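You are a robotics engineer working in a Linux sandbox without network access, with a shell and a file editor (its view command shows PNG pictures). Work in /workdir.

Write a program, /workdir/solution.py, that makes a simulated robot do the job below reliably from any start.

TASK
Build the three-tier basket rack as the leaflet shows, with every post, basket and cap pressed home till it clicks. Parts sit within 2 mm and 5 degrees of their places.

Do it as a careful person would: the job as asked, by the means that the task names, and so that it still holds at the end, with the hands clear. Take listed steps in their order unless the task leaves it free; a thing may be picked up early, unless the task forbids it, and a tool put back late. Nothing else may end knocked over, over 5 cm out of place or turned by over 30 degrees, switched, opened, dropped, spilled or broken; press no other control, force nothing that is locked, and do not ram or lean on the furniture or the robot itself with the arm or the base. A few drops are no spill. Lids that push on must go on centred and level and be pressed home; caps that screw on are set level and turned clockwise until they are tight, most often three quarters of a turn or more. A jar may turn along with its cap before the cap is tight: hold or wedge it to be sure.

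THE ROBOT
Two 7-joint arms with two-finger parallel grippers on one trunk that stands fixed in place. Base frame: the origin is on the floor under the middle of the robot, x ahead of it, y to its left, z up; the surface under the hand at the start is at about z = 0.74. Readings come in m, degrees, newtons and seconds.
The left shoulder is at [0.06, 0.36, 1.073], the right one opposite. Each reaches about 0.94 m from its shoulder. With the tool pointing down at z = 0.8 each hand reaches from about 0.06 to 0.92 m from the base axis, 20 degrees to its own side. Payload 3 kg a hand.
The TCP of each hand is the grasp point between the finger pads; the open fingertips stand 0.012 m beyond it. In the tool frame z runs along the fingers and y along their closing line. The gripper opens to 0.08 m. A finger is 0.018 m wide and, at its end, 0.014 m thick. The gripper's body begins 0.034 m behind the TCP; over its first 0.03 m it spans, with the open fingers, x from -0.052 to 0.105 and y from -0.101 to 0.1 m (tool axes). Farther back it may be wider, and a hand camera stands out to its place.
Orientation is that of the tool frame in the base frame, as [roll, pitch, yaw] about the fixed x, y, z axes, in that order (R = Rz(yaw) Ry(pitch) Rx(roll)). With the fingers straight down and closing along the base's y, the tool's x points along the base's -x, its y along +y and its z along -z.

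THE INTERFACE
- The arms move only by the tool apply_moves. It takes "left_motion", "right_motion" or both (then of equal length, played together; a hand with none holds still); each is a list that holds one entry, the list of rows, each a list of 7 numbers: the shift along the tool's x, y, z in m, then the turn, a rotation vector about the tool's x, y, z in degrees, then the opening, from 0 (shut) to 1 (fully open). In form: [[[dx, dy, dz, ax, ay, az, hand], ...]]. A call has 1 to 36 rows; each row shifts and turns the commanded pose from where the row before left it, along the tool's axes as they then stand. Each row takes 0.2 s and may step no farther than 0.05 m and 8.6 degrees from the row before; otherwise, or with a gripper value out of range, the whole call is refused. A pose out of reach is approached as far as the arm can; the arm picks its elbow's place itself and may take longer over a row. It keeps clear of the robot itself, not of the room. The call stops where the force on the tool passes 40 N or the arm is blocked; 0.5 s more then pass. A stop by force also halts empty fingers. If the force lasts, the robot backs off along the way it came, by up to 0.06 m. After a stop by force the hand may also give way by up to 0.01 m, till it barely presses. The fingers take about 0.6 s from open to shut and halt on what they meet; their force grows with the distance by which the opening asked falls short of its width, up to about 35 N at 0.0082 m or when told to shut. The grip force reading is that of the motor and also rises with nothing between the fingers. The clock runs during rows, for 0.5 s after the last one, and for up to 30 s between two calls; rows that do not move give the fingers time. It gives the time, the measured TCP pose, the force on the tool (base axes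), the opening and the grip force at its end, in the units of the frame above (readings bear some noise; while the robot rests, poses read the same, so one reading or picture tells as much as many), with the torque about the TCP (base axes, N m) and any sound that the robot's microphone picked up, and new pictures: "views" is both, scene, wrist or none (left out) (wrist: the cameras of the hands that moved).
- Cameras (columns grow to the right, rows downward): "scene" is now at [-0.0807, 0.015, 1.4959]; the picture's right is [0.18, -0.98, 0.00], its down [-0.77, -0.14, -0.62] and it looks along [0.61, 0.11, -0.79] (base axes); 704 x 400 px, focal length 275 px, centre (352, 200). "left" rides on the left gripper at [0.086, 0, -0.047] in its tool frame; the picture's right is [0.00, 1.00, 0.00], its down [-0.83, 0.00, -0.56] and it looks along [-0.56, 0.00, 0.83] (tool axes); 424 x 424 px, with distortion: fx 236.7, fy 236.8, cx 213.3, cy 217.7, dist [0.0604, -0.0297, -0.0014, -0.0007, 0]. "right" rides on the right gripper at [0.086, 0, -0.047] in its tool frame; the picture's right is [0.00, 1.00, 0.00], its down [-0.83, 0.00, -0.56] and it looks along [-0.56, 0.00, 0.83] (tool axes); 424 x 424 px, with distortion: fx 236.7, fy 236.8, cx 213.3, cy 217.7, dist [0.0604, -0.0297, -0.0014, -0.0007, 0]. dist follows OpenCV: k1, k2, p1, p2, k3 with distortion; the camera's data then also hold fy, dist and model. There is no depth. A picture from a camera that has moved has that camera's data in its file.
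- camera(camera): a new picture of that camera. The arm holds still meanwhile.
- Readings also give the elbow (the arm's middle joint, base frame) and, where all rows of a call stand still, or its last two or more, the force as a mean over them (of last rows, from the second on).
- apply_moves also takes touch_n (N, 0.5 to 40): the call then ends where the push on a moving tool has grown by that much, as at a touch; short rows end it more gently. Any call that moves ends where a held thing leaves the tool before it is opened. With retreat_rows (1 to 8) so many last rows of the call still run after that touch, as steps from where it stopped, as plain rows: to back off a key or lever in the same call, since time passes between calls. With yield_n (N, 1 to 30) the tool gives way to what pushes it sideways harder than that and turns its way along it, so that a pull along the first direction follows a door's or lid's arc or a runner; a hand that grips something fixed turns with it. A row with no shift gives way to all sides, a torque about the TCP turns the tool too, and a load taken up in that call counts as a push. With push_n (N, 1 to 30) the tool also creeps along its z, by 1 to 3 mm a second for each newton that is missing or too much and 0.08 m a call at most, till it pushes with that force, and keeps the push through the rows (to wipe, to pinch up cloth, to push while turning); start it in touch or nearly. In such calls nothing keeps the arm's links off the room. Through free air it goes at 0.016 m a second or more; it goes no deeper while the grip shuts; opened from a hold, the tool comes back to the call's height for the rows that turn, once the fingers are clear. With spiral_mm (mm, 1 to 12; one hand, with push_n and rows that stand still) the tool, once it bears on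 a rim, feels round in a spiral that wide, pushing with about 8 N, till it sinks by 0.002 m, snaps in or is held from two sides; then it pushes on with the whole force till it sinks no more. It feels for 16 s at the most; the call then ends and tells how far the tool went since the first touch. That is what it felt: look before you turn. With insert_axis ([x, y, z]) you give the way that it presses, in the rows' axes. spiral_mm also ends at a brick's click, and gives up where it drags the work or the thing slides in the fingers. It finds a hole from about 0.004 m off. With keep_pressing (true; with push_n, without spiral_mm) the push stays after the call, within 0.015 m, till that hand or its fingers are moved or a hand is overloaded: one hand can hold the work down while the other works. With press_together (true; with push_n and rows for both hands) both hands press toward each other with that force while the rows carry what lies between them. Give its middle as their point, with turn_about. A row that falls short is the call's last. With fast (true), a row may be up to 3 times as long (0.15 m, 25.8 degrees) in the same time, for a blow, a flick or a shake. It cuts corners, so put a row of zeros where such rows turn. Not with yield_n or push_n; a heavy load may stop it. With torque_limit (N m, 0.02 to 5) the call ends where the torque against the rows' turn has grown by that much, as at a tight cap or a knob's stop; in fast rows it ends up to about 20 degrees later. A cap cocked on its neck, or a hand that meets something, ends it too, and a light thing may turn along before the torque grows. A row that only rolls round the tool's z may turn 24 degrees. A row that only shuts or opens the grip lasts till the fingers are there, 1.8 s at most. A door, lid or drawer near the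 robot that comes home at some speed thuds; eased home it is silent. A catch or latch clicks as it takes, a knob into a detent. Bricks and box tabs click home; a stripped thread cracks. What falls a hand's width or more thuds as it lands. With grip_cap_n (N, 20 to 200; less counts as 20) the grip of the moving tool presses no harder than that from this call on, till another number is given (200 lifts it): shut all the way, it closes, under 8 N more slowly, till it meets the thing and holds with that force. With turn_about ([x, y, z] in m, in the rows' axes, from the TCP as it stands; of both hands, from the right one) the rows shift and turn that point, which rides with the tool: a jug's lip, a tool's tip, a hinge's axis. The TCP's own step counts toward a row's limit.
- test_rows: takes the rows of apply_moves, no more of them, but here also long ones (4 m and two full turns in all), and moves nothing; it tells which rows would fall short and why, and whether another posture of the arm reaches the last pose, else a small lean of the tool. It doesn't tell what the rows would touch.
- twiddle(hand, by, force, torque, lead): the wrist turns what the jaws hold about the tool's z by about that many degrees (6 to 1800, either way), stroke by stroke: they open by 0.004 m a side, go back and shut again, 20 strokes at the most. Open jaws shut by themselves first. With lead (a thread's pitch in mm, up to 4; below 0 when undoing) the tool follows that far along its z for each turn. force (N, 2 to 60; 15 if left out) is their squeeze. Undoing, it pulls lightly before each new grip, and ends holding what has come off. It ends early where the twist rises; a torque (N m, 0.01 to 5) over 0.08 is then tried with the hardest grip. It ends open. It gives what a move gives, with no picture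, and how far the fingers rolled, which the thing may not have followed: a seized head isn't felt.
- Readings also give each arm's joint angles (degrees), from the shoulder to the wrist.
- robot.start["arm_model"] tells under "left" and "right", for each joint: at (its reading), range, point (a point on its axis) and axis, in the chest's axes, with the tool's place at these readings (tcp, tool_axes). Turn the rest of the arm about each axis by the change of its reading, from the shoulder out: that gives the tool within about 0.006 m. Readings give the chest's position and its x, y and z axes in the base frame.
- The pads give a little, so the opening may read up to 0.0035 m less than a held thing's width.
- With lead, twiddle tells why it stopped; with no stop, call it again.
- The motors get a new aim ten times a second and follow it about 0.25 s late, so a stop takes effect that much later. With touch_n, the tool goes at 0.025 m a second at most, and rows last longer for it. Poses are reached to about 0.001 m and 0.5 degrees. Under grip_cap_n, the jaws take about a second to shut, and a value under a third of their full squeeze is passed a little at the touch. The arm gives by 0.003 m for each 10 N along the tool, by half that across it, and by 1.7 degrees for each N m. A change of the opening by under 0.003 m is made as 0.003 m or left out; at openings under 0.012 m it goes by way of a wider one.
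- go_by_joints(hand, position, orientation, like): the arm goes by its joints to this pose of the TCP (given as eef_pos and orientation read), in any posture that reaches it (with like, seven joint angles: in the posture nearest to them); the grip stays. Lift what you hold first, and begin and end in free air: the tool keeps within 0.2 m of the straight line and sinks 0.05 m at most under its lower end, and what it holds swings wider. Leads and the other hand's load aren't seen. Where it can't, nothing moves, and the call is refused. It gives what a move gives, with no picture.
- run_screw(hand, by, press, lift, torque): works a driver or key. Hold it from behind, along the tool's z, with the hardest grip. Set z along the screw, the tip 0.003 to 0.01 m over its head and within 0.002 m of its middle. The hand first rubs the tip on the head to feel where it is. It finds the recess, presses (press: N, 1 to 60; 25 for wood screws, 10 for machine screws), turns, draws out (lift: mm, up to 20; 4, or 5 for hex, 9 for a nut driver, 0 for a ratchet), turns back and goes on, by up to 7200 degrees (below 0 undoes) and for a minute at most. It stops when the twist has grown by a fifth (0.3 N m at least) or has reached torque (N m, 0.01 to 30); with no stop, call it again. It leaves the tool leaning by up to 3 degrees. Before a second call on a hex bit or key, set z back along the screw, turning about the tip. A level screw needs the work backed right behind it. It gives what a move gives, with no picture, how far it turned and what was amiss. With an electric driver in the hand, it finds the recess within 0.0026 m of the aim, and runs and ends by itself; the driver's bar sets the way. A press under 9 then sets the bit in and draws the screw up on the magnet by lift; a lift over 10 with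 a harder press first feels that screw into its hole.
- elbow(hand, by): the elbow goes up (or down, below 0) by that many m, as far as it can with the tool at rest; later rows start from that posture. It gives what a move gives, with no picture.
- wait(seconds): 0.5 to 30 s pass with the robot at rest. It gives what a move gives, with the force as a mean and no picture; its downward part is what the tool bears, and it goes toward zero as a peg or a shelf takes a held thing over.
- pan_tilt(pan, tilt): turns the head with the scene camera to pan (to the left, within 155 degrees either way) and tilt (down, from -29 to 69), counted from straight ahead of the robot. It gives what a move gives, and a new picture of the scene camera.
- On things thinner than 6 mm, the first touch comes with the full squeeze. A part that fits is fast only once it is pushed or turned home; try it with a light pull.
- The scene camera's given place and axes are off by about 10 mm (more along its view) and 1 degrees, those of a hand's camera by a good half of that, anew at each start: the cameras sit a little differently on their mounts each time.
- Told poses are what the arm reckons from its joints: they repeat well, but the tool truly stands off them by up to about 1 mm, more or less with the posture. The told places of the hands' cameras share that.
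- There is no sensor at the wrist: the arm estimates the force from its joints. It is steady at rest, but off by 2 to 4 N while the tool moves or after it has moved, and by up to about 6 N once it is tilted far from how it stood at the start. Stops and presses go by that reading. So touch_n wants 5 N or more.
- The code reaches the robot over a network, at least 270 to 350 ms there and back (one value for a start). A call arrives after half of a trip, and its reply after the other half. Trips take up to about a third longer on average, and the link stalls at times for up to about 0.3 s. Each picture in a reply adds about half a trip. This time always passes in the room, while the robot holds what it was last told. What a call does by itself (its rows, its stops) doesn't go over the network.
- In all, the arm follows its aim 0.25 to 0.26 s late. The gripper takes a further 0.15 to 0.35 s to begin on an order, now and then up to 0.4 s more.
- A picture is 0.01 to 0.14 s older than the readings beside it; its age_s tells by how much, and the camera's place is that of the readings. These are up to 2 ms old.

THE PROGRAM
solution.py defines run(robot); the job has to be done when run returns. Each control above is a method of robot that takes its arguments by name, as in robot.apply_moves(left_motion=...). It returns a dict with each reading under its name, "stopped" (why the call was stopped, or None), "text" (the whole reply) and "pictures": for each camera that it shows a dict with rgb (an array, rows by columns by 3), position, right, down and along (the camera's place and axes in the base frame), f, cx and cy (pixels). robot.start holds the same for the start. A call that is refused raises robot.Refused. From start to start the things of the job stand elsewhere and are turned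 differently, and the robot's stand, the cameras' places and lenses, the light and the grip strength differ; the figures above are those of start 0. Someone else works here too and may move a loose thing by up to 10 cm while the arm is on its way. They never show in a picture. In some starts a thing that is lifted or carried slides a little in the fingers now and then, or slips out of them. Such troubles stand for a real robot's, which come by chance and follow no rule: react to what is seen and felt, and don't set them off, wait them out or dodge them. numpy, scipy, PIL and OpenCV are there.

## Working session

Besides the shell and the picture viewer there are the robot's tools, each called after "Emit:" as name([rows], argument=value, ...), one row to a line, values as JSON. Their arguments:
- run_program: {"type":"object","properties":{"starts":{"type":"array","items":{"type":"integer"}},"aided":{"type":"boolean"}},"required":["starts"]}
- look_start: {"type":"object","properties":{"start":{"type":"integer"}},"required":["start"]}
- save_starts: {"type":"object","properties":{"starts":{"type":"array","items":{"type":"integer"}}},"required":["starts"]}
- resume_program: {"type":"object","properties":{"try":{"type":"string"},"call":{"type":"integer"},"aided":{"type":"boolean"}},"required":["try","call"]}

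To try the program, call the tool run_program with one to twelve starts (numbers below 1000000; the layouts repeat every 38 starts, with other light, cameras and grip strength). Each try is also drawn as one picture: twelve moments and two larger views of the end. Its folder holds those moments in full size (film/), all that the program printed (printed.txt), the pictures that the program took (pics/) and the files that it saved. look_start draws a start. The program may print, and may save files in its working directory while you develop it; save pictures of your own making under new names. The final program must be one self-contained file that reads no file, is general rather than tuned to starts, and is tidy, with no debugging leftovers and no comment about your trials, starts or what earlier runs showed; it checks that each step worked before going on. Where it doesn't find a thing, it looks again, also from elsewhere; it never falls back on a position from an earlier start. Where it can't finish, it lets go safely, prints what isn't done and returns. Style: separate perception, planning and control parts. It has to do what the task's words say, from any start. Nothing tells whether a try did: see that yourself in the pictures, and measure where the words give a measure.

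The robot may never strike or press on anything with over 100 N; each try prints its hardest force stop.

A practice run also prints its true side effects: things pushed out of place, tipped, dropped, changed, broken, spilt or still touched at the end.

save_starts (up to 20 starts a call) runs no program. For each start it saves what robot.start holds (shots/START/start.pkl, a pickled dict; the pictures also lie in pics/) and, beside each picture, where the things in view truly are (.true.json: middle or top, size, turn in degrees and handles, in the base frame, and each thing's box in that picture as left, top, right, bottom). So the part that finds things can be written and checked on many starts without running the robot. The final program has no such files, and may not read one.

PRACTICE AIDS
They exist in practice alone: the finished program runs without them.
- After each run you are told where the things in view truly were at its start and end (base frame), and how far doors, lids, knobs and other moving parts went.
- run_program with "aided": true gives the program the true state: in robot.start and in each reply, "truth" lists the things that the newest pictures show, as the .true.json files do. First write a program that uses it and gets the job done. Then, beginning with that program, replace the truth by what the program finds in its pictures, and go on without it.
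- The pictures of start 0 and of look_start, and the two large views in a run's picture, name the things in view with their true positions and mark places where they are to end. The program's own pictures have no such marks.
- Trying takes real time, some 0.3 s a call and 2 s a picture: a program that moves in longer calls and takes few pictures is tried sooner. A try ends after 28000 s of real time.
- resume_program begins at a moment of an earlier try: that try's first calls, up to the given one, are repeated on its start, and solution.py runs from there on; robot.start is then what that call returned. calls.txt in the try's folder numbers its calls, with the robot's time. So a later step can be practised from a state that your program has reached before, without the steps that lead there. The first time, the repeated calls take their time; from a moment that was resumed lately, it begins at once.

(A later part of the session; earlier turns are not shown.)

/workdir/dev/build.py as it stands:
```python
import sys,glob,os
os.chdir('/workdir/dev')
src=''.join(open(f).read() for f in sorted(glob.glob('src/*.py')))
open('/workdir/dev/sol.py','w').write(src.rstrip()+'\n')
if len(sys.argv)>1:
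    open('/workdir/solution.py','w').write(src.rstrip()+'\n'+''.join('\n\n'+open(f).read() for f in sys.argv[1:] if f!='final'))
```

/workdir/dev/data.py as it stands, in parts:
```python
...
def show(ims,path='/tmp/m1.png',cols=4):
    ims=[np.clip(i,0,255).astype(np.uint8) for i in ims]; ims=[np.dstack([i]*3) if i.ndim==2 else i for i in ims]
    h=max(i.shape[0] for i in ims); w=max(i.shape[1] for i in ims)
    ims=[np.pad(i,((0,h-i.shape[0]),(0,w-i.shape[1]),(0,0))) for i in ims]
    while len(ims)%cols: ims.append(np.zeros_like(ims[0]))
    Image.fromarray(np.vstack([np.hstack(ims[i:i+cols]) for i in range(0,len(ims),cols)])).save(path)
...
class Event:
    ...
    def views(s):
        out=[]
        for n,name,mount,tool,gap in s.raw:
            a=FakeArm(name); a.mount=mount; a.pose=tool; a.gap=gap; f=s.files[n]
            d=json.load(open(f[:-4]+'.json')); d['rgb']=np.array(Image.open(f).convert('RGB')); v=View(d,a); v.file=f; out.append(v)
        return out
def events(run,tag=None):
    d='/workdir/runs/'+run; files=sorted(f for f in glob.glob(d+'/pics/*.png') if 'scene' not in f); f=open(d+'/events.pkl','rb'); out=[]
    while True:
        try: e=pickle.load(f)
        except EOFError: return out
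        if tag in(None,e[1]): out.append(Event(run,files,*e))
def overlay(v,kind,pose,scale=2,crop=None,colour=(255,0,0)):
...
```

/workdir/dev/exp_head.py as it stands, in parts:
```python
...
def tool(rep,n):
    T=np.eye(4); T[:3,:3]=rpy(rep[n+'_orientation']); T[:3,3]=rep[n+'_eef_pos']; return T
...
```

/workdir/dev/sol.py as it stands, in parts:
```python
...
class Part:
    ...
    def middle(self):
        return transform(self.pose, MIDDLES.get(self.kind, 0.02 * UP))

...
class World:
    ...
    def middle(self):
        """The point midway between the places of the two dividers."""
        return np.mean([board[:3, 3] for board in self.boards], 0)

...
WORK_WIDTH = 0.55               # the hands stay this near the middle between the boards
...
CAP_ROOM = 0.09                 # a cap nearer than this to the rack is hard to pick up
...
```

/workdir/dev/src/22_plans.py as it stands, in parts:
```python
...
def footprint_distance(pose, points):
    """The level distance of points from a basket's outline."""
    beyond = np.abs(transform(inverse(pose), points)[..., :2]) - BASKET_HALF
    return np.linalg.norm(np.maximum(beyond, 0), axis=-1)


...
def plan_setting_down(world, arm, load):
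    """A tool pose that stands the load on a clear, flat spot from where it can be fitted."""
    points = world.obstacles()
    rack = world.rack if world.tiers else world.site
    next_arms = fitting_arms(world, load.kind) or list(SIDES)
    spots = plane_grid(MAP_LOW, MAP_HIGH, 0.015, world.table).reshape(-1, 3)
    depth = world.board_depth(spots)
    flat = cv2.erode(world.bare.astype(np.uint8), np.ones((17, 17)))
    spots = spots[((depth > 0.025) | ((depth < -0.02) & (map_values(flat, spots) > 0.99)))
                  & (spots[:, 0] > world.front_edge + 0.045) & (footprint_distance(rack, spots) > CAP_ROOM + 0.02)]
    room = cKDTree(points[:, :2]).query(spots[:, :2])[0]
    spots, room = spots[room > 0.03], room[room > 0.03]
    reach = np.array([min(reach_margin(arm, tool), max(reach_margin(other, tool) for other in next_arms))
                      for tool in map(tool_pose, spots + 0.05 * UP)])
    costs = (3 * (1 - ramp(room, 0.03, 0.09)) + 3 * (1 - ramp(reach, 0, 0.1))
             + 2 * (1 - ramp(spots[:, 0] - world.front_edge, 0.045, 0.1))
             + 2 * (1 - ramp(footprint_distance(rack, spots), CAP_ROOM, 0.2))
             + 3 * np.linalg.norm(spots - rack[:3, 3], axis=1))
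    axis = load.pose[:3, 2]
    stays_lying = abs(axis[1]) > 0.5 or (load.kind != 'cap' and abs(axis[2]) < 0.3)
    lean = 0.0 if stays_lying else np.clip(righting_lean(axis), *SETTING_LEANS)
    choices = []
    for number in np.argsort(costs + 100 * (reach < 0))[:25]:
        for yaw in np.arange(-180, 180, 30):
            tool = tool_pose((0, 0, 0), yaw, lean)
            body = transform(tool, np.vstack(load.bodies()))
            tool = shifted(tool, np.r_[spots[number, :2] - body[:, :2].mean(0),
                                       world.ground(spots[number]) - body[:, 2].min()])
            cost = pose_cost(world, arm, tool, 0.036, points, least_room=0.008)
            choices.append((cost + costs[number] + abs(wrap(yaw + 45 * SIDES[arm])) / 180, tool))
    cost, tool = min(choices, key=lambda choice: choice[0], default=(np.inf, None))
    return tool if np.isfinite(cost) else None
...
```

```bash
cd /workdir/dev; ./pe <<'EOF'
sub('22_plans.py',"""                  & (spots[:, 0] > world.front_edge + 0.045) & (footprint_distance(rack, spots) > CAP_ROOM + 0.02)]""","""                  & (spots[:, 0] > world.front_edge + 0.045) & (footprint_distance(rack, spots) > CAP_ROOM + 0.02)
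                  & (np.abs(spots[:, 1] - world.middle[1]) < WORK_WIDTH - 0.02)]""")
sub('22_plans.py',"""    for number in np.argsort(costs + 100 * (reach < 0))[:25]:
""","""    for tried, number in enumerate(np.argsort(costs + 100 * (reach < 0))[:200]):
        if tried >= 25 and np.isfinite(min(choice[0] for choice in choices)):
            break
""")
EOF
./py -W ignore dry.py 23 30 34; grep aside /tmp/dry/23/log.txt; python3 build.py final
```

```text
23 left 0 sim 575 aside 2 ho 0 reach -0.004 right t=353 yellow []
30 left 0 sim 544 aside 1 ho 0 reach -0.002 right t=313 yellow []
34 left 0 sim 640 aside 3 ho 2 reach -0.071 left t=23 blue []
   18 put aside right (720.0 -450.0 740.0 | 0.0 0.0 -120.0) [60.  0.  0.]
   46 put aside right (630.0 -480.0 740.0 | -0.0 0.0 -150.0) [30.  0.  0.]
```

Emit:
run_program(starts=[1,0,4,23])

```text
start 1: the program ran to its end; ended at 2086 s after 1010 calls; force stops 0; side effects: none; picture: runs/023_start1/film.png
truly, at the start (base frame, m): footed blue basket middle [0.552, 0.014, 0.767], turned -162.0 degrees; white basket divider middle [0.432, 0.295, 0.774], turned -87.0 degrees; white basket divider middle [0.43, -0.301, 0.774], turned -89.0 degrees; pink basket middle [0.662, 0.264, 0.772], turned -165.0 degrees; yellow basket middle [0.661, -0.255, 0.772], turned -158.0 degrees; grey post middle [0.484, 0.388, 0.793], turned 93.0 degrees; grey post middle [0.488, 0.328, 0.793], turned 93.0 degrees; grey post middle [0.492, 0.269, 0.793], turned 93.0 degrees; grey post middle [0.495, 0.209, 0.793], turned 93.0 degrees; grey post middle [0.486, -0.211, 0.793], turned 91.0 degrees; grey post middle [0.487, -0.271, 0.793], turned 91.0 degrees; grey post middle [0.488, -0.331, 0.793], turned 91.0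 degrees; grey post middle [0.489, -0.391, 0.793], turned 91.0 degrees; grey dome cap middle [0.573, 0.379, 0.761], turned 91.0 degrees; grey dome cap middle [0.6, 0.436, 0.761], turned 152.0 degrees; grey dome cap middle [0.47, -0.125, 0.752], turned -91.0 degrees
truly, at the end (base frame, m): footed blue basket middle [0.757, -0.001, 0.767], turned -89.0 degrees; white basket divider middle [0.433, 0.297, 0.774], turned -87.0 degrees; white basket divider middle [0.43, -0.301, 0.774], turned -89.0 degrees; pink basket middle [0.757, -0.001, 0.859], turned -89.0 degrees; yellow basket middle [0.757, -0.001, 0.947], turned 91.0 degrees; grey post middle [0.693, 0.102, 0.914], turned 59.0 degrees; grey post middle [0.693, 0.102, 0.826], turned 105.0 degrees; grey post middle [0.821, -0.104, 0.826], turned 158.0 degrees; grey post middle [0.697, -0.106, 0.914], turned 113.0 degrees; grey post middle [0.821, -0.104, 0.914], turned 158.0 degrees; grey post middle [0.697, -0.106, 0.826], turned 113.0 degrees; grey dome cap middle [0.693, 0.102, 0.972], turned 73.0 degrees; grey dome cap middle [0.597, 0.299, 0.761], turned 86.0 degrees; grey dome cap middle [0.6, -0.302, 0.761], turned 176.0 degrees; grey dome cap middle [0.697, -0.106, 0.972], turned -106.0 degrees; pink basket board middle [0.546, 0.304, 0.751], turned -87.0 degrees
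Trying again: the post does not enter its socket.
Trying again: the rack was not seen.
Not done: cap, cap, divider, divider.

start 0: the program ran to its end; ended at 856 s after 416 calls; force stops 0; side effects: none; picture: runs/023_start0/film.png
truly, at the start (base frame, m): footed blue basket middle [0.523, 0.118, 0.767], turned 6.0 degrees; white basket divider middle [0.436, 0.405, 0.774], turned -90.0 degrees; white basket divider middle [0.447, -0.202, 0.774], turned -91.0 degrees; pink basket middle [0.614, 0.348, 0.772], turned 96.0 degrees; yellow basket middle [0.666, -0.257, 0.772], turned 142.0 degrees; grey post middle [0.494, 0.495, 0.793], turned 90.0 degrees; grey post middle [0.494, 0.435, 0.793], turned 90.0 degrees; grey post middle [0.494, 0.375, 0.793], turned 90.0 degrees; grey post middle [0.494, 0.315, 0.793], turned 90.0 degrees; grey post middle [0.507, -0.114, 0.793], turned 89.0 degrees; grey post middle [0.505, -0.174, 0.793], turned 89.0 degrees; grey post middle [0.504, -0.234, 0.793], turned 89.0 degrees; grey post middle [0.503, -0.294, 0.793], turned 89.0 degrees; grey dome cap middle [0.465, 0.575, 0.752], turned -82.0 degrees; grey dome cap middle [0.385, 0.494, 0.752], turned -176.0 degrees; grey dome cap middle [0.389, -0.022, 0.752], turned -16.0 degrees
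truly, at the end (base frame, m): footed blue basket middle [0.657, 0.078, 0.767], turned -91.0 degrees; white basket divider middle [0.659, 0.111, 0.952], turned -1.0 degrees; white basket divider middle [0.657, 0.044, 0.952], turned 179.0 degrees; pink basket middle [0.657, 0.078, 0.859], turned 89.0 degrees; yellow basket middle [0.657, 0.078, 0.947], turned 89.0 degrees; grey post middle [0.597, 0.182, 0.914], turned 69.0 degrees; grey post middle [0.597, 0.182, 0.826], turned 114.0 degrees; grey post middle [0.718, -0.027, 0.826], turned 108.0 degrees; grey post middle [0.594, -0.026, 0.914], turned 108.0 degrees; grey post middle [0.718, -0.027, 0.914], turned 153.0 degrees; grey post middle [0.594, -0.026, 0.826], turned 153.0 degrees; grey dome cap middle [0.594, -0.026, 0.972], turned 146.0 degrees; grey dome cap middle [0.721, 0.181, 0.972], turned -166.0 degrees; grey dome cap middle [0.718, -0.027, 0.972], turned 4.0 degrees; grey dome cap middle [0.597, 0.182, 0.972], turned -75.0 degrees; yellow basket board middle [0.56, -0.205, 0.751], turned -91.0 degrees
The rack is built.

start 4: the program ran to its end; ended at 248 s after 128 calls; force stops 0; side effects: none; picture: runs/023_start4/film.png
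truly, at the start (base frame, m): footed blue basket middle [0.459, -0.002, 0.767], turned -1.0 degrees; white basket divider middle [0.332, 0.255, 0.774], turned -90.0 degrees; white basket divider middle [0.332, -0.355, 0.774], turned -90.0 degrees; pink basket middle [0.529, 0.289, 0.772], turned 94.0 degrees; yellow basket middle [0.561, -0.229, 0.772], turned -79.0 degrees; grey post middle [0.39, 0.345, 0.793], turned 90.0 degrees; grey post middle [0.39, 0.285, 0.793], turned 90.0 degrees; grey post middle [0.39, 0.225, 0.793], turned 90.0 degrees; grey post middle [0.39, 0.165, 0.793], turned 90.0 degrees; grey post middle [0.39, -0.265, 0.793], turned 90.0 degrees; grey post middle [0.39, -0.325, 0.793], turned 90.0 degrees; grey post middle [0.39, -0.385, 0.793], turned 90.0 degrees; grey post middle [0.39, -0.445, 0.793], turned 90.0 degrees; grey dome cap middle [0.347, 0.405, 0.752], turned 3.0 degrees; grey dome cap middle [0.298, 0.108, 0.752], turned 28.0 degrees; grey dome cap middle [0.309, -0.132, 0.752], turned -67.0 degrees
truly, at the end (base frame, m): footed blue basket middle [0.498, -0.087, 0.792], turned 100.0 degrees; white basket divider middle [0.332, 0.255, 0.774], turned -90.0 degrees; white basket divider middle [0.332, -0.355, 0.774], turned -90.0 degrees; pink basket middle [0.529, 0.289, 0.772], turned 94.0 degrees; yellow basket middle [0.572, -0.25, 0.776], turned -77.0 degrees; grey post middle [0.39, 0.345, 0.793], turned 90.0 degrees; grey post middle [0.39, 0.285, 0.793], turned 90.0 degrees; grey post middle [0.39, 0.225, 0.793], turned 90.0 degrees; grey post middle [0.718, 0.204, 0.749], turned 29.0 degrees; grey post middle [0.39, -0.265, 0.793], turned 90.0 degrees; grey post middle [0.39, -0.325, 0.793], turned 90.0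 degrees; grey post middle [0.39, -0.385, 0.793], turned 90.0 degrees; grey post middle [0.39, -0.445, 0.793], turned 90.0 degrees; grey dome cap middle [0.347, 0.405, 0.752], turned 3.0 degrees; grey dome cap middle [0.298, 0.108, 0.752], turned 28.0 degrees; grey dome cap middle [0.309, -0.132, 0.752], turned -67.0 degrees
Trying again: the post did not click.
Trying again: the post did not click.
Trying again: the post did not click.
Trying again: the post did not click.
Not done: post, post, post, post, pink, post, post, post, post, yellow, cap, cap, cap, cap, divider, divider.

start 23: the program ran to its end; ended at 366 s after 183 calls; force stops 0; side effects: rack base on the floor; rack post on the floor; picture: runs/023_start23/film.png
truly, at the start (base frame, m): footed blue basket middle [0.705, 0.075, 0.767], turned -13.0 degrees; white basket divider middle [0.655, 0.347, 0.774], turned -87.0 degrees; white basket divider middle [0.63, -0.262, 0.774], turned -91.0 degrees; pink basket middle [0.855, 0.332, 0.772], turned 92.0 degrees; yellow basket middle [0.89, -0.23, 0.772], turned 2.0 degrees; grey post middle [0.708, 0.439, 0.793], turned 93.0 degrees; grey post middle [0.711, 0.38, 0.793], turned 93.0 degrees; grey post middle [0.715, 0.32, 0.793], turned 93.0 degrees; grey post middle [0.718, 0.26, 0.793], turned 93.0 degrees; grey post middle [0.689, -0.173, 0.793], turned 89.0 degrees; grey post middle [0.688, -0.233, 0.793], turned 89.0 degrees; grey post middle [0.687, -0.293, 0.793], turned 89.0 degrees; grey post middle [0.686, -0.353, 0.793], turned 89.0 degrees; grey dome cap middle [0.589, 0.478, 0.752], turned 130.0 degrees; grey dome cap middle [0.587, 0.364, 0.752], turned 161.0 degrees; grey dome cap middle [0.666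, -0.06, 0.752], turned 41.0 degrees
truly, at the end (base frame, m): footed blue basket middle [0.17, -0.394, 0.072], turned 77.0 degrees; white basket divider middle [0.655, 0.347, 0.774], turned -87.0 degrees; white basket divider middle [0.63, -0.262, 0.774], turned -91.0 degrees; pink basket middle [0.855, 0.329, 0.772], turned 92.0 degrees; yellow basket middle [0.89, -0.23, 0.772], turned 2.0 degrees; grey post middle [0.708, 0.439, 0.793], turned 93.0 degrees; grey post middle [0.711, 0.38, 0.793], turned 93.0 degrees; grey post middle [0.093, -0.483, 0.139], turned -101.0 degrees; grey post middle [0.084, -0.481, 0.015], turned -102.0 degrees; grey post middle [0.141, -0.28, 0.139], turned -104.0 degrees; grey post middle [0.687, -0.293, 0.793], turned 89.0 degrees; grey post middle [0.686, -0.353, 0.793], turned 89.0 degrees; grey dome cap middle [0.589, 0.478, 0.752], turned 130.0 degrees; grey dome cap middle [0.587, 0.364, 0.752], turned 161.0 degrees; grey dome cap middle [0.658, -0.467, 0.752], turned 87.0 degrees; grey dome cap middle [0.739, -0.388, 0.761], turned -175.0 degrees
Trying again: the left arm fell short of its goal.
Trying again: the rack was not seen.
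Trying again: the rack was not seen.
Trying again: the rack was not seen.
Not done: pink, post, post, post, post, yellow, cap, cap, cap, cap, divider, divider.
```

```bash
cd /workdir/runs; cut -c1-190 023_start4/log.txt | sed -n '8,70p'
```

```text
   82 site (495.0 -49.5 750.3 | 0.0 0.0 90.0) caps in the way 0
   82 pick blue (462.7 -3.8 750.3 | 0.0 0.0 179.5)
   82    grasp left fit 0.0 [179.   0.   0.] 0.152
  109    locate blue (462.7 -3.8 750.3 | 0.0 0.0 179.5) -> (459.6 -1.9 751.3 | 0.1 0.2 179.0)
  114    locate blue (459.6 -1.9 751.3 | 0.1 0.2 179.0) -> (459.7 -1.6 751.3 | 0.4 0.2 179.0)
  116    grip blue 0.014 [-3.2, -0.2, 1.6]
  118 fit blue left
  126    elbow left 0.06 -> 0.02
  126    off 4.9 1.3 (429.5 -49.7 805.8 | 179.3 -0.1 90.3) [42.1, 26.0, 5.4, 127.4, -7.7, 25.4, -36.4]
  127    down at (0.2 -0.3 -17.8 | -1.0 -0.7 1.0)
  131    off 1.3 1.0 (427.8 -49.2 851.6 | 178.3 0.5 89.8) [40.7, 20.7, 7.1, 127.8, -5.9, 31.1, -37.6]
  133    rack 102 (498.4 -53.7 779.2 | 0.0 0.0 -89.3)
  133 pick post (388.0 165.0 749.3 | 0.0 0.0 0.0)
  133    grasp left fit 0.42 [30.  0.  0.] 0.111
  141    locate post (388.0 165.0 749.3 | 0.0 0.0 0.0) -> (390.1 164.8 749.3 | 0.1 0.0 0.0)
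  148    grip post 0.0162 [-1.2, 2.0, 0.7]
  149 fit post left
  152    held 0.82 (0.3 0.0 75.6 | 180.0 0.1 180.0) -> (-0.8 -0.4 75.5 | 179.7 0.5 180.0)
  152    rack 52 (496.0 -46.9 787.7 | 0.0 0.0 -90.9)
  159    poke (0.2 0.5 -3.6 | 0.1 0.1 0.1) [-1.9, 0.7, -1.8]
  164    press 20 (0.6 -0.2 -24.5 | -0.1 -0.0 0.0) 0.0162
  167    press 30 (6.1 0.2 -26.8 | -0.3 -0.9 0.0) 0.0162
  168    off 4.5 1.0 (559.8 56.5 898.4 | 179.7 -0.5 160.7) [32.9, 20.0, -1.8, 119.1, 0.8, 40.6, 11.4]
  168 TROUBLE
  170 fit post left
  171    held 0.8 (-0.8 -0.4 75.5 | 179.7 0.5 180.0) -> (3.9 -0.0 75.9 | 179.8 -1.4 -180.0)
  171    rack 49 (493.9 -45.9 789.3 | 0.0 0.0 -90.0)
  178    poke (0.1 0.6 -3.8 | 0.0 0.1 0.1) [-1.0, -0.4, -1.4]
  182    press 20 (2.2 0.3 -27.9 | -0.1 0.1 0.1) 0.0162
  186    press 30 (2.2 -0.2 -63.0 | -0.2 -0.1 0.1) 0.0162
  188    off 2.1 0.1 (558.1 57.6 864.3 | 179.8 1.4 159.1) [32.0, 23.2, -0.7, 121.0, -0.2, 34.5, 10.8]
  188 TROUBLE
  190 fit post left
  191    held 0.57 (3.9 -0.0 75.9 | 179.8 -1.4 -180.0) -> (6.0 -0.0 75.9 | 179.8 -2.1 -180.0)
  191    rack 53 (514.5 -74.5 799.1 | 0.0 0.0 -76.1)
  193    held 0.57 (6.0 -0.0 75.9 | 179.8 -2.1 -180.0) -> (8.6 0.1 75.9 | 179.9 -3.0 -180.0)
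  193    rack 67 (516.6 -81.1 791.6 | 0.0 0.0 -78.3)
  200    poke (-0.6 0.0 -3.6 | 0.3 0.0 -0.1) [-1.1, 0.3, 0.7]
  204    press 20 (-0.4 -0.0 -34.0 | 0.3 0.0 -0.1) 0.0162
  208    press 30 (-1.1 0.6 -64.5 | 0.3 0.0 -0.1) 0.0162
  210 TROUBLE
  212 fit post left
  213    held 0.53 (8.6 0.1 75.9 | 179.9 -3.0 -180.0) -> (10.9 0.2 75.8 | 179.8 -3.8 -180.0)
  213    rack 48 (502.3 -87.6 797.3 | 0.0 0.0 -77.3)
  215    held 0.55 (10.9 0.2 75.8 | 179.8 -3.8 -180.0) -> (13.0 -0.1 75.7 | 179.7 -4.6 -180.0)
  215    rack 62 (501.5 -88.9 795.1 | 0.0 0.0 -79.4)
  222    poke (0.4 0.0 -3.1 | -0.1 0.1 0.2) [-1.6, -1.7, -0.9]
  226    press 20 (0.5 -0.4 -33.8 | -0.1 0.0 0.2) 0.0162
  230    press 30 (-0.8 -0.5 -64.2 | -0.1 0.1 0.2) 0.0162
  232    off 2.2 0.3 (550.1 22.9 870.5 | 179.7 4.6 162.6) [35.4, 22.9, -0.7, 121.4, -2.5, 31.3, 19.7]
  232 TROUBLE
  234    held 0.51 (13.0 -0.1 75.7 | 179.7 -4.6 -180.0) -> (15.2 -0.3 75.5 | 179.6 -5.5 -180.0)
  234 put aside left (704.8 224.9 740.3 | -0.4 -0.0 -60.0) [-60.  -5.   0.]
  241    down at (-0.3 0.8 3.0 | -0.2 0.1 0.0)
```

```bash
cd /workdir/runs; cut -c1-200 023_start23/log.txt | tail -42
```

```text
  250    rack 60 (657.5 43.3 749.9 | 0.0 0.0 90.9)
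  256    poke (-0.3 -0.0 11.8 | -0.2 -0.0 0.4) [-1.5, 1.5, -0.4]
  266    poke (-0.2 -0.4 1.2 | -0.2 -0.0 0.4) [-1.0, 0.1, 1.0]
  268    heard snap
  268    press 20 (0.6 -0.3 0.3 | -0.1 -0.2 0.4) 0.0163
  271 pick post (687.0 -231.0 748.9 | 0.0 0.0 0.0)
  271    grasp right fit 0.54 [30.  0.  0.] 0.151
  278    locate post (687.0 -231.0 748.9 | 0.0 0.0 0.0) -> (688.4 -232.7 748.9 | -0.2 -0.2 0.0)
  285    grip post 0.0163 [-0.2, 3.3, 3.6]
  287 fit post right
  289    held 0.91 (-0.1 0.0 76.2 | 180.0 0.1 180.0) -> (-2.2 0.1 75.8 | -180.0 0.8 -180.0)
  289    rack 58 (656.6 44.8 749.8 | 0.0 0.0 90.7)
  295    poke (0.1 0.4 12.0 | 0.1 0.1 0.2) [-1.2, 1.1, 3.0]
  305    poke (-0.4 0.3 1.7 | 0.1 0.1 0.2) [0.6, 2.8, 3.0]
  307    heard snap
  307    press 20 (1.2 0.6 0.6 | 0.1 -0.3 0.3) 0.0161
  311 pick pink (855.5 331.8 749.9 | 0.0 0.0 92.0)
  311    grasp left fit 0.41 [-88.   0.   0.] 0.061
  319    locate pink (855.5 331.8 749.9 | 0.0 0.0 92.0) -> (855.9 331.2 751.4 | -0.0 -0.2 92.2)
  324    locate pink (855.9 331.2 751.4 | -0.0 -0.2 92.2) -> (856.2 330.9 751.1 | -0.0 -0.2 92.2)
  326    grip pink 0.014 [-1.6, -0.4, 0.2]
  328 fit pink left
  331    held (-0.6 66.4 44.8 | -178.4 -0.5 -0.1)
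  331    rack 87 (654.6 41.8 749.0 | 0.0 0.0 91.1)
  335    off 2.5 0.5 (586.9 40.9 902.4 | 178.4 -0.5 91.0) [26.8, 23.1, 4.8, 113.6, -5.1, 42.0, -54.0]
  337    off 8.5 0.7 (586.9 40.9 894.4 | 178.4 -0.5 91.0) [26.9, 23.6, 4.7, 113.2, -5.4, 41.9, -53.9]
  337 TROUBLE
  339    heard thud, thud
  339    off 12.3 1.6 (589.1 40.9 982.7 | 177.7 -0.6 91.0) [25.9, 18.0, 6.0, 110.0, -3.9, 51.9, -55.3]
  339 fit pink left
  341    heard thud
  341    held (-4.8 66.4 44.3 | -178.1 -7.4 -0.0)
  341 TROUBLE
  343 fit pink left
  345    held (-4.9 65.8 44.7 | -177.9 -7.3 -0.1)
  345 TROUBLE
  347 fit pink left
  349    held (-4.7 65.9 44.9 | -177.7 -7.4 -0.0)
  349 TROUBLE
  351 put aside left (853.7 326.1 749.2 | 2.3 7.2 92.0) [-88.   0.   0.]
  358    down at (-1.7 0.7 -0.3 | -0.5 0.2 0.2)
  366    off 3.7 0.6 (420.0 503.5 1119.9 | 180.0 0.0 180.0) [-8.1, -30.2, -12.1, 140.3, -6.1, 69.9, -16.8]
```

```bash
cd /workdir/runs; head -8 023_start4/log.txt | cut -c1-200; ls 023_start4/pics | tail -22 | tr '\n' ' '; cd ../dev; cat > /tmp/t.py <<'EOF'
from data import *
ev=events('023_start4'); ims=[]
for e in ev:
    if e.tag in('load','rack') and e.clock<153: ims.append(overlay(e.views[0],'blue',e.result if e.tag=='rack' else None,1))
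ims=ims[:2]+ims[3:4]
ims.append(cv2.resize(np.array(Image.open('/workdir/runs/023_start4/film.png').convert('RGB')),(424,424)))
ev=events('023_start23')
for e in ev:
    if e.tag in('load','rack') and 325<e.clock<342: ims.append(overlay(e.views[0],'blue',e.result if e.tag=='rack' else e.views[0].tool@e.result,1))
show(ims,cols=4)
EOF
./py -W ignore /tmp/t.py; ls /workdir/runs/023_start4/film
```

```text
   28    off 2.1 0.6 (488.7 32.2 914.2 | -180.0 -15.0 -140.0) [14.3, 14.4, 20.2, 125.5, 12.7, 45.7, 65.1]
   42 calibrated left 6 0.17 [ 0.0011 -0.0014 -0.0074  0.0022 -0.0001 -0.0004] (459.8 -2.3 750.2 | 0.0 0.0 -1.0)
   51    off 3.0 0.4 (420.0 400.0 1120.2 | 180.0 0.0 180.0) [-36.0, -38.5, 25.0, 143.6, 15.8, 73.3, -20.9]
   82 calibrated right 6 0.25 [ 0.0008  0.0014  0.0065 -0.0031  0.0005 -0.0014] (457.9 -2.7 750.4 | 0.0 0.0 179.4)
   82    posts [0.79, 0.77, 0.75, 0.74, 0.63, 0.58, 0.67, 0.57, 0.3, 0.19, 0.23, 0.21, 0.27]
   82    small [0.83, 0.83, 0.76, 0.71, 0.6, 0.55, 0.53, 0.21]
   82 survey {'post': 8, 'cap': 4, 'divider': 2, 'blue': 1, 'pink': 1, 'yellow': 1} table 0.7403 edge 0.249
   82 site (495.0 -49.5 750.3 | 0.0 0.0 90.0) caps in the way 0
080_left.json 080_left.png 084_left.json 084_left.png 094_left.json 094_left.png 098_left.json 098_left.png 105_left.json 105_left.png 116_left.json 116_left.png 127_left.json 127_left.png 129_left.json 129_left.png 140_left.json 140_left.png 142_left.json 142_left.png 151_left.json 151_left.png 00_0s.png
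01_19s.png
02_30s.png
03_49s.png
04_67s.png
05_95s.png
06_109s.png
07_131s.png
08_159s.png
09_188s.png
10_212s.png
11_248s.png
```

View /tmp/m1.png

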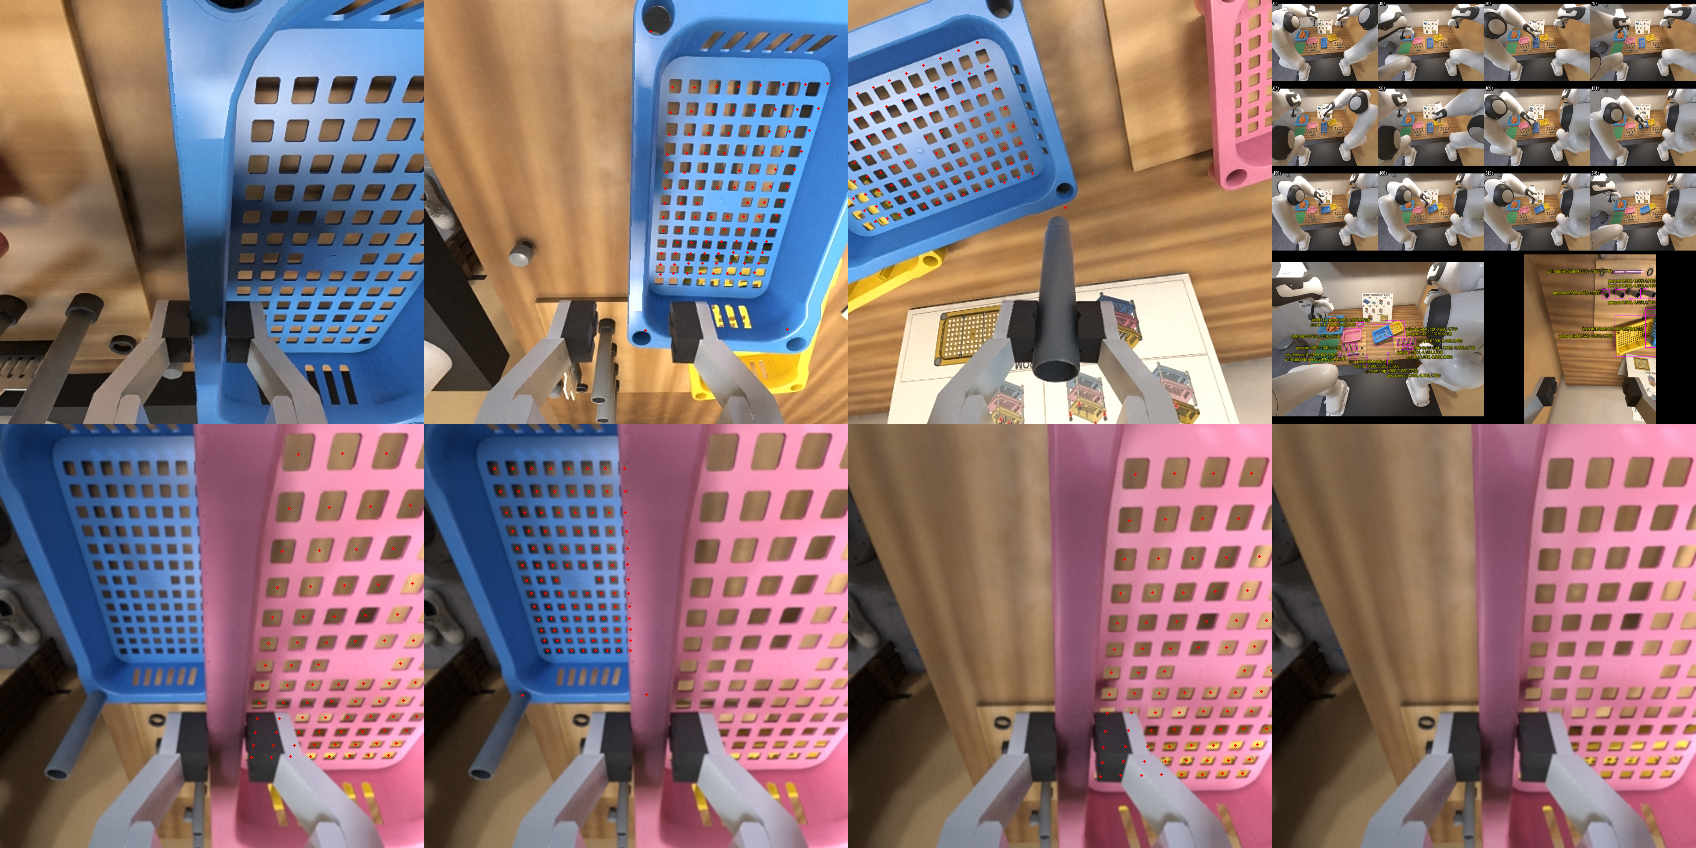

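```bash
cd /workdir/runs; awk '$1>300' 023_start1/log.txt | grep -v -E 'elbow|locate post|grip post|grasp .* fit|pick post|heard snap' | cut -c1-150 | head -130 | awk '{$1=$1};1'
```

```text
302 poke (0.3 0.5 10.2 | 0.3 0.2 0.2) [0.5, -1.5, -0.7]
312 poke (-0.4 0.3 0.0 | 0.3 0.2 0.2) [0.6, -1.2, -0.8]
314 press 20 (0.9 0.2 -1.1 | -0.0 -0.3 0.2) 0.0162
318 pick pink (665.6 264.1 749.6 | 0.0 0.0 15.3)
329 locate pink (665.6 264.1 749.6 | 0.0 0.0 15.3) -> (665.6 264.6 750.8 | 1.4 -0.3 14.7)
334 locate pink (665.6 264.6 750.8 | 1.4 -0.3 14.7) -> (664.2 262.8 748.9 | 0.6 -0.1 15.0)
337 grip pink 0.014 [1.3, -0.7, 1.1]
339 fit pink left
344 held (-1.8 69.9 44.0 | 180.0 -0.3 -0.7)
344 rack 89 (628.4 -3.5 749.3 | 0.0 0.0 89.3)
352 poke (0.4 -0.5 10.1 | -0.0 0.1 -0.1) [0.7, -0.7, 0.0]
362 poke (-0.0 -1.1 2.6 | -0.2 0.1 -0.1) [1.0, -0.3, 1.9]
370 rack 101 (626.8 -3.6 839.1 | 0.0 0.0 89.1)
376 press basket 24 (627.0 -3.7 851.9 | -179.9 0.0 178.9)
390 fit post left
393 held 0.58 (0.4 0.0 76.8 | 180.0 0.0 180.0) -> (-0.4 3.9 76.8 | -179.8 0.4 -180.0)
393 rack 81 (628.5 -4.9 839.0 | 0.0 0.0 88.8)
399 poke (1.0 0.3 10.3 | -0.1 -0.1 -0.3) [1.0, 0.1, 1.6]
408 poke (0.9 -1.0 10.3 | -0.2 -0.2 0.1) [0.3, 0.1, 0.9]
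417 poke (0.7 0.9 10.3 | 0.3 -0.0 0.1) [-1.8, -2.2, 3.6]
420 held 0.6 (-0.4 3.9 76.8 | -179.8 0.4 -180.0) -> (-1.1 3.6 76.9 | 179.8 0.6 -180.0)
420 rack 81 (632.0 -5.7 839.1 | 0.0 0.0 89.8)
426 poke (0.8 -0.2 10.3 | -0.2 -0.1 -0.0) [0.9, 0.0, 1.3]
435 poke (1.0 -1.0 10.1 | -0.3 -0.3 -0.0) [1.9, -1.1, 0.7]
444 poke (0.5 -0.5 10.2 | -0.2 0.2 -0.1) [-0.2, -1.8, 0.5]
447 held 0.63 (-1.1 3.6 76.9 | 179.8 0.6 -180.0) -> (-1.0 3.9 77.0 | 179.8 0.5 -180.0)
447 rack 82 (634.8 -7.6 838.7 | 0.0 0.0 91.7)
453 poke (1.2 0.5 10.2 | -0.1 -0.3 -0.1) [0.6, -1.1, 1.2]
462 poke (0.7 0.2 10.2 | -0.1 -0.2 -0.1) [0.0, -0.6, 3.3]
471 poke (1.7 0.1 10.3 | -0.1 -0.3 -0.1) [0.6, -0.6, -0.1]
472 held 0.62 (-1.0 3.9 77.0 | 179.8 0.5 -180.0) -> (-1.2 3.6 77.1 | 179.6 0.4 -180.0)
472 put aside left (614.8 284.9 748.6 | -0.4 -0.0 -60.0) [-60. 0. -0.]
480 down at (-1.2 1.0 0.7 | -0.1 -0.4 -0.4)
483 TROUBLE
497 fit post left
501 held 0.53 (0.0 0.0 75.6 | 180.0 0.2 180.0) -> (-0.9 3.4 75.6 | -179.8 0.6 -180.0)
501 rack 79 (638.6 -8.1 838.7 | 0.0 0.0 92.8)
506 poke (-0.1 0.5 10.8 | 0.1 0.2 -0.0) [-0.6, 0.2, 3.7]
515 poke (0.3 0.5 10.7 | 0.1 0.2 -0.0) [1.4, -1.2, 1.6]
525 poke (0.1 1.0 0.0 | 0.1 0.1 -0.0) [1.2, 0.4, 6.4]
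528 press 20 (0.5 1.2 -1.0 | 0.1 -0.1 -0.0) 0.0162
543 fit post left
546 held 0.61 (-0.5 0.0 76.3 | 180.0 0.0 180.0) -> (-1.6 2.2 76.1 | 179.9 0.4 180.0)
546 rack 63 (638.2 -9.0 839.7 | 0.0 0.0 93.8)
552 poke (0.1 -0.6 9.0 | -0.1 0.1 0.1) [-1.0, 0.4, -0.2]
562 poke (0.2 0.1 -1.5 | -0.0 0.2 0.1) [0.8, -0.3, 1.9]
564 press 20 (1.3 -0.1 -2.8 | -0.0 -0.4 -0.0) 0.0162
574 off 2.2 0.5 (420.0 460.0 1119.6 | -180.0 0.0 -180.0) [-0.5, -33.7, -12.6, 142.8, -7.8, 70.6, -8.3]
584 fit post right
590 held 0.2 (0.5 0.0 76.1 | 180.0 -0.0 180.0) -> (-0.8 -1.1 75.5 | 179.6 0.2 180.0)
590 load not seen
590 rack 74 (634.4 -8.4 838.5 | 0.0 0.0 94.1)
596 poke (-0.1 -0.5 0.7 | -0.0 0.0 0.3) [-0.7, -1.0, 0.3]
599 press 20 (1.0 -0.6 -0.6 | 0.2 -0.2 0.2) 0.0162
614 fit post right
617 held 0.24 (-0.2 0.0 76.2 | 180.0 -0.0 180.0) -> (-0.7 0.3 76.0 | 179.9 0.2 180.0)
617 load not seen
617 rack 52 (634.9 -6.4 839.1 | 0.0 0.0 94.2)
624 poke (0.3 0.0 -0.0 | 0.1 0.0 0.1) [0.4, 0.6, -0.1]
626 press 20 (1.7 0.2 -1.1 | 0.2 -0.2 0.1) 0.0162
630 pick yellow (663.7 -253.8 749.6 | 0.0 0.0 22.1)
633 locate yellow (663.7 -253.8 749.6 | 0.0 0.0 22.1) -> (660.9 -252.6 752.2 | 0.0 0.0 22.6)
638 locate yellow (660.9 -252.6 752.2 | 0.0 0.0 22.6) -> (660.9 -252.7 752.6 | -0.1 0.0 22.6)
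640 grip yellow 0.014 [1.0, -0.3, 0.2]
642 fit yellow right
647 load not seen
647 held (0.2 68.9 41.4 | -179.8 0.3 179.9)
647 rack 58 (635.6 -5.8 839.5 | 0.0 0.0 94.0)
654 poke (1.1 0.2 10.8 | -0.2 -0.1 -0.1) [-1.0, -0.2, 0.8]
663 poke (-0.3 -1.0 10.9 | -0.2 -0.2 0.0) [-0.1, -1.4, 1.5]
672 poke (0.2 -0.9 10.8 | -0.2 -0.2 -0.2) [0.2, -2.4, 0.4]
675 load not seen
675 held (0.2 68.9 41.4 | -179.8 0.3 179.9)
675 rack 30 (757.7 1.3 839.4 | 0.0 0.0 92.4)
686 held (0.1 66.3 42.8 | 178.8 1.4 -179.7)
686 TROUBLE
689 fit yellow right
691 held (0.5 66.1 43.2 | 178.8 2.3 179.6)
691 rack 24 (756.1 -0.5 839.5 | 0.0 0.0 92.0)
698 poke (-0.4 0.8 11.0 | 0.4 0.2 -0.1) [1.2, 0.0, 0.6]
708 poke (0.1 1.6 2.8 | 0.6 0.2 -0.2) [0.1, -2.1, -0.2]
716 rack 89 (756.7 -0.7 929.0 | 0.0 0.0 -88.2)
723 press basket 24 (757.5 -0.7 940.1 | -179.9 0.0 -178.3)
725 pick cap (543.0 -453.0 739.6 | 0.0 0.0 0.0)
734 cap fits [(np.float32(1.71), 1, np.float64(0.7409)), (np.float32(1.36), 65, np.float64(0.7478)), (np.float32(1.52), 66, np.float64(0.749)), (
734 locate cap (543.0 -453.0 739.6 | 0.0 0.0 0.0) -> (542.1 -452.3 740.9 | -0.9 -0.6 0.0)
737 follow 0.92 (541.9 -452.0 740.9 | -0.8 -0.8 0.0)
737 locate cap (542.1 -452.3 740.9 | -0.9 -0.6 0.0) -> (541.9 -452.0 740.9 | -0.8 -0.8 0.0)
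744 grip cap 0.0205 [1.8, -0.7, 0.5]
745 fit cap right
749 off 2.1 0.3 (697.4 -107.2 1071.5 | -180.0 -0.7 -158.2) [7.8, 26.4, 17.8, 83.1, -8.3, 72.5, 4.6]
749 held 0.22 (-0.6 0.0 23.5 | 180.0 0.7 180.0) -> (-1.0 0.6 23.3 | -179.9 0.7 -180.0)
749 load not seen
749 rack 73 (756.6 0.6 927.2 | 0.0 0.0 -88.3)
756 poke (-0.3 -0.1 10.1 | 0.3 -0.1 -0.0) [0.7, -1.6, 0.3]
766 poke (-0.3 -0.2 1.5 | 0.2 -0.2 -0.0) [1.6, -0.8, 0.5]
768 press 20 (-0.4 -0.3 0.4 | 0.0 -0.6 -0.1) 0.0205
771 pick cap (576.0 378.0 748.6 | 0.0 0.0 0.0)
776 off 2.4 0.3 (420.0 -460.0 1119.6 | -180.0 0.0 -180.0) [-13.0, -32.8, -2.3, 143.4, -1.4, 69.4, -14.7]
782 cap fits [(np.float32(1.59), 0, np.float64(0.7488)), (np.float32(1.31), 67, np.float64(0.7566)), (np.float32(1.39), 65, np.float64(0.7565)),
782 locate cap (576.0 378.0 748.6 | 0.0 0.0 0.0) -> (575.9 381.9 748.8 | -0.4 -0.0 0.0)
785 follow 0.92 (575.0 382.2 748.8 | -0.3 -0.3 0.0)
785 locate cap (575.9 381.9 748.8 | -0.4 -0.0 0.0) -> (575.0 382.2 748.8 | -0.3 -0.3 0.0)
791 grip cap 0.0205 [-1.5, -2.0, 0.2]
793 fit cap left
796 held 0.27 (0.7 0.0 23.8 | 180.0 0.1 180.0) -> (0.8 2.5 23.7 | -179.7 0.0 180.0)
796 load not seen
796 rack 79 (757.6 -0.9 927.9 | 0.0 0.0 -88.3)
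804 poke (0.6 -0.4 -0.7 | 0.3 -0.1 -0.0) [-0.2, -0.3, 5.3]
806 press 20 (1.1 0.3 -1.8 | -0.0 -0.4 -0.0) 0.0205
810 pick cap (603.0 438.0 739.6 | 0.0 0.0 0.0)
814 off 2.1 0.1 (593.0 455.3 841.6 | 180.0 0.0 120.0) [9.0, 21.9, -18.1, 129.2, 13.2, 30.5, -79.2]
817 cap fits [(np.float32(1.54), 0, np.float64(0.7488)), (np.float32(1.09), 67, np.float64(0.7565)), (np.float32(1.28), 69, np.float64(0.7569)),
817 locate cap (603.0 438.0 739.6 | 0.0 0.0 0.0) -> (602.4 440.2 748.8 | 0.1 0.2 0.0)
820 follow 0.94 (601.9 440.0 748.8 | 0.2 -0.1 -0.0)
820 locate cap (602.4 440.2 748.8 | 0.1 0.2 0.0) -> (601.9 440.0 748.8 | 0.2 -0.1 -0.0)
827 grip cap 0.0205 [1.2, 0.3, 0.7]
828 fit cap left
828 held 0.59 (-0.6 0.0 24.1 | 180.0 0.1 180.0) -> (-0.9 2.3 23.9 | -179.8 0.1 -180.0)
828 put aside left (600.0 300.0 748.6 | 0.2 0.0 -60.0) [-60. 0. -0.]
836 down at (0.8 -0.0 -0.4 | -0.3 0.2 0.0)
840 pick cap (736.4 -434.9 741.2 | 0.2 -0.1 59.9)
845 off 2.6 0.5 (420.0 460.0 1119.6 | -180.0 0.0 -180.0) [-5.5, -32.9, -8.7, 143.0, -5.2, 69.7, -11.6]
852 cap fits [(np.float32(1.85), 1, np.float64(0.7414)), (np.float32(1.34), 66, np.float64(0.748)), (np.float32(1.26), 65, np.float64(0.7478)), (
852 locate cap (736.4 -434.9 741.2 | 0.2 -0.1 59.9) -> (737.4 -434.6 741.4 | -0.6 -0.4 0.0)
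855 follow 0.87 (737.4 -434.7 741.4 | -0.6 -0.6 0.0)
855 locate cap (737.4 -434.6 741.4 | -0.6 -0.4 0.0) -> (737.4 -434.7 741.4 | -0.6 -0.6 0.0)
861 grip cap 0.0202 [0.3, -1.4, 0.1]
863 fit cap right
863 held 0.89 (-0.0 0.0 23.4 | 180.0 0.7 180.0) -> (-0.4 1.6 23.2 | -179.8 0.7 -180.0)
```

```bash
cd /workdir/dev; cat > /tmp/t.py <<'EOF'
from data import *
ev=events('023_start1','load'); ims=[]
for e in ev:
    if round(e.clock) in (393,546,590,617,749,796,863,828):
        v=e.views[0]; p=e.result if e.result is not None else e.part.pose
        im=overlay(v,e.part.kind,v.tool@p,3); ims.append(im[190*3:400*3,140*3:285*3]); print(round(e.clock),v.arm.name,v.arm.mount,v.gap)
show(ims,cols=4)
EOF
./py -W ignore /tmp/t.py; grep -h -E 'calibrated|held' ../runs/023_start1/log.txt | head -8 | cut -c1-150
```

```text
393 left [-0.0037  0.0032 -0.0033 -0.0029  0.0005  0.0006] 0.0162
546 left [-0.0037  0.0032 -0.0033 -0.0029  0.0005  0.0006] 0.0162
590 right [ 0.0003 -0.0014  0.0032  0.0031 -0.0017  0.0001] 0.0162
617 right [ 0.0003 -0.0014  0.0032  0.0031 -0.0017  0.0001] 0.0162
749 right [ 0.0003 -0.0014  0.0032  0.0031 -0.0017  0.0001] 0.0205
796 left [-0.0037  0.0032 -0.0033 -0.0029  0.0005  0.0006] 0.0205
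828 left [-0.0037  0.0032 -0.0033 -0.0029  0.0005  0.0006] 0.0205
863 right [ 0.0003 -0.0014  0.0032  0.0031 -0.0017  0.0001] 0.0202
   43 calibrated left 6 0.24 [-0.0037  0.0032 -0.0033 -0.0029  0.0005  0.0006] (552.6 14.3 748.7 | 0.0 0.0 18.2)
   84 calibrated right 6 0.27 [ 0.0003 -0.0014  0.0032  0.0031 -0.0017  0.0001] (551.7 16.5 750.5 | 0.0 0.0 18.3)
  150    held 0.39 (-0.3 0.0 76.3 | 180.0 0.3 180.0) -> (-0.5 1.9 76.3 | 179.9 0.6 180.0)
  187    held 0.5 (0.7 0.0 75.7 | 180.0 0.0 180.0) -> (-0.4 1.9 75.6 | -179.4 0.5 -180.0)
  227    held 0.73 (0.2 0.0 23.8 | 180.0 0.9 180.0) -> (-0.0 1.3 23.7 | -179.9 0.9 -180.0)
  257    held 0.5 (0.8 0.0 76.5 | 180.0 -0.1 180.0) -> (0.1 1.8 76.4 | 179.5 0.4 180.0)
  296    held 0.94 (-0.8 0.0 75.6 | 180.0 0.2 180.0) -> (-2.1 0.6 75.4 | 179.5 0.7 180.0)
  344    held (-1.8 69.9 44.0 | 180.0 -0.3 -0.7)
```

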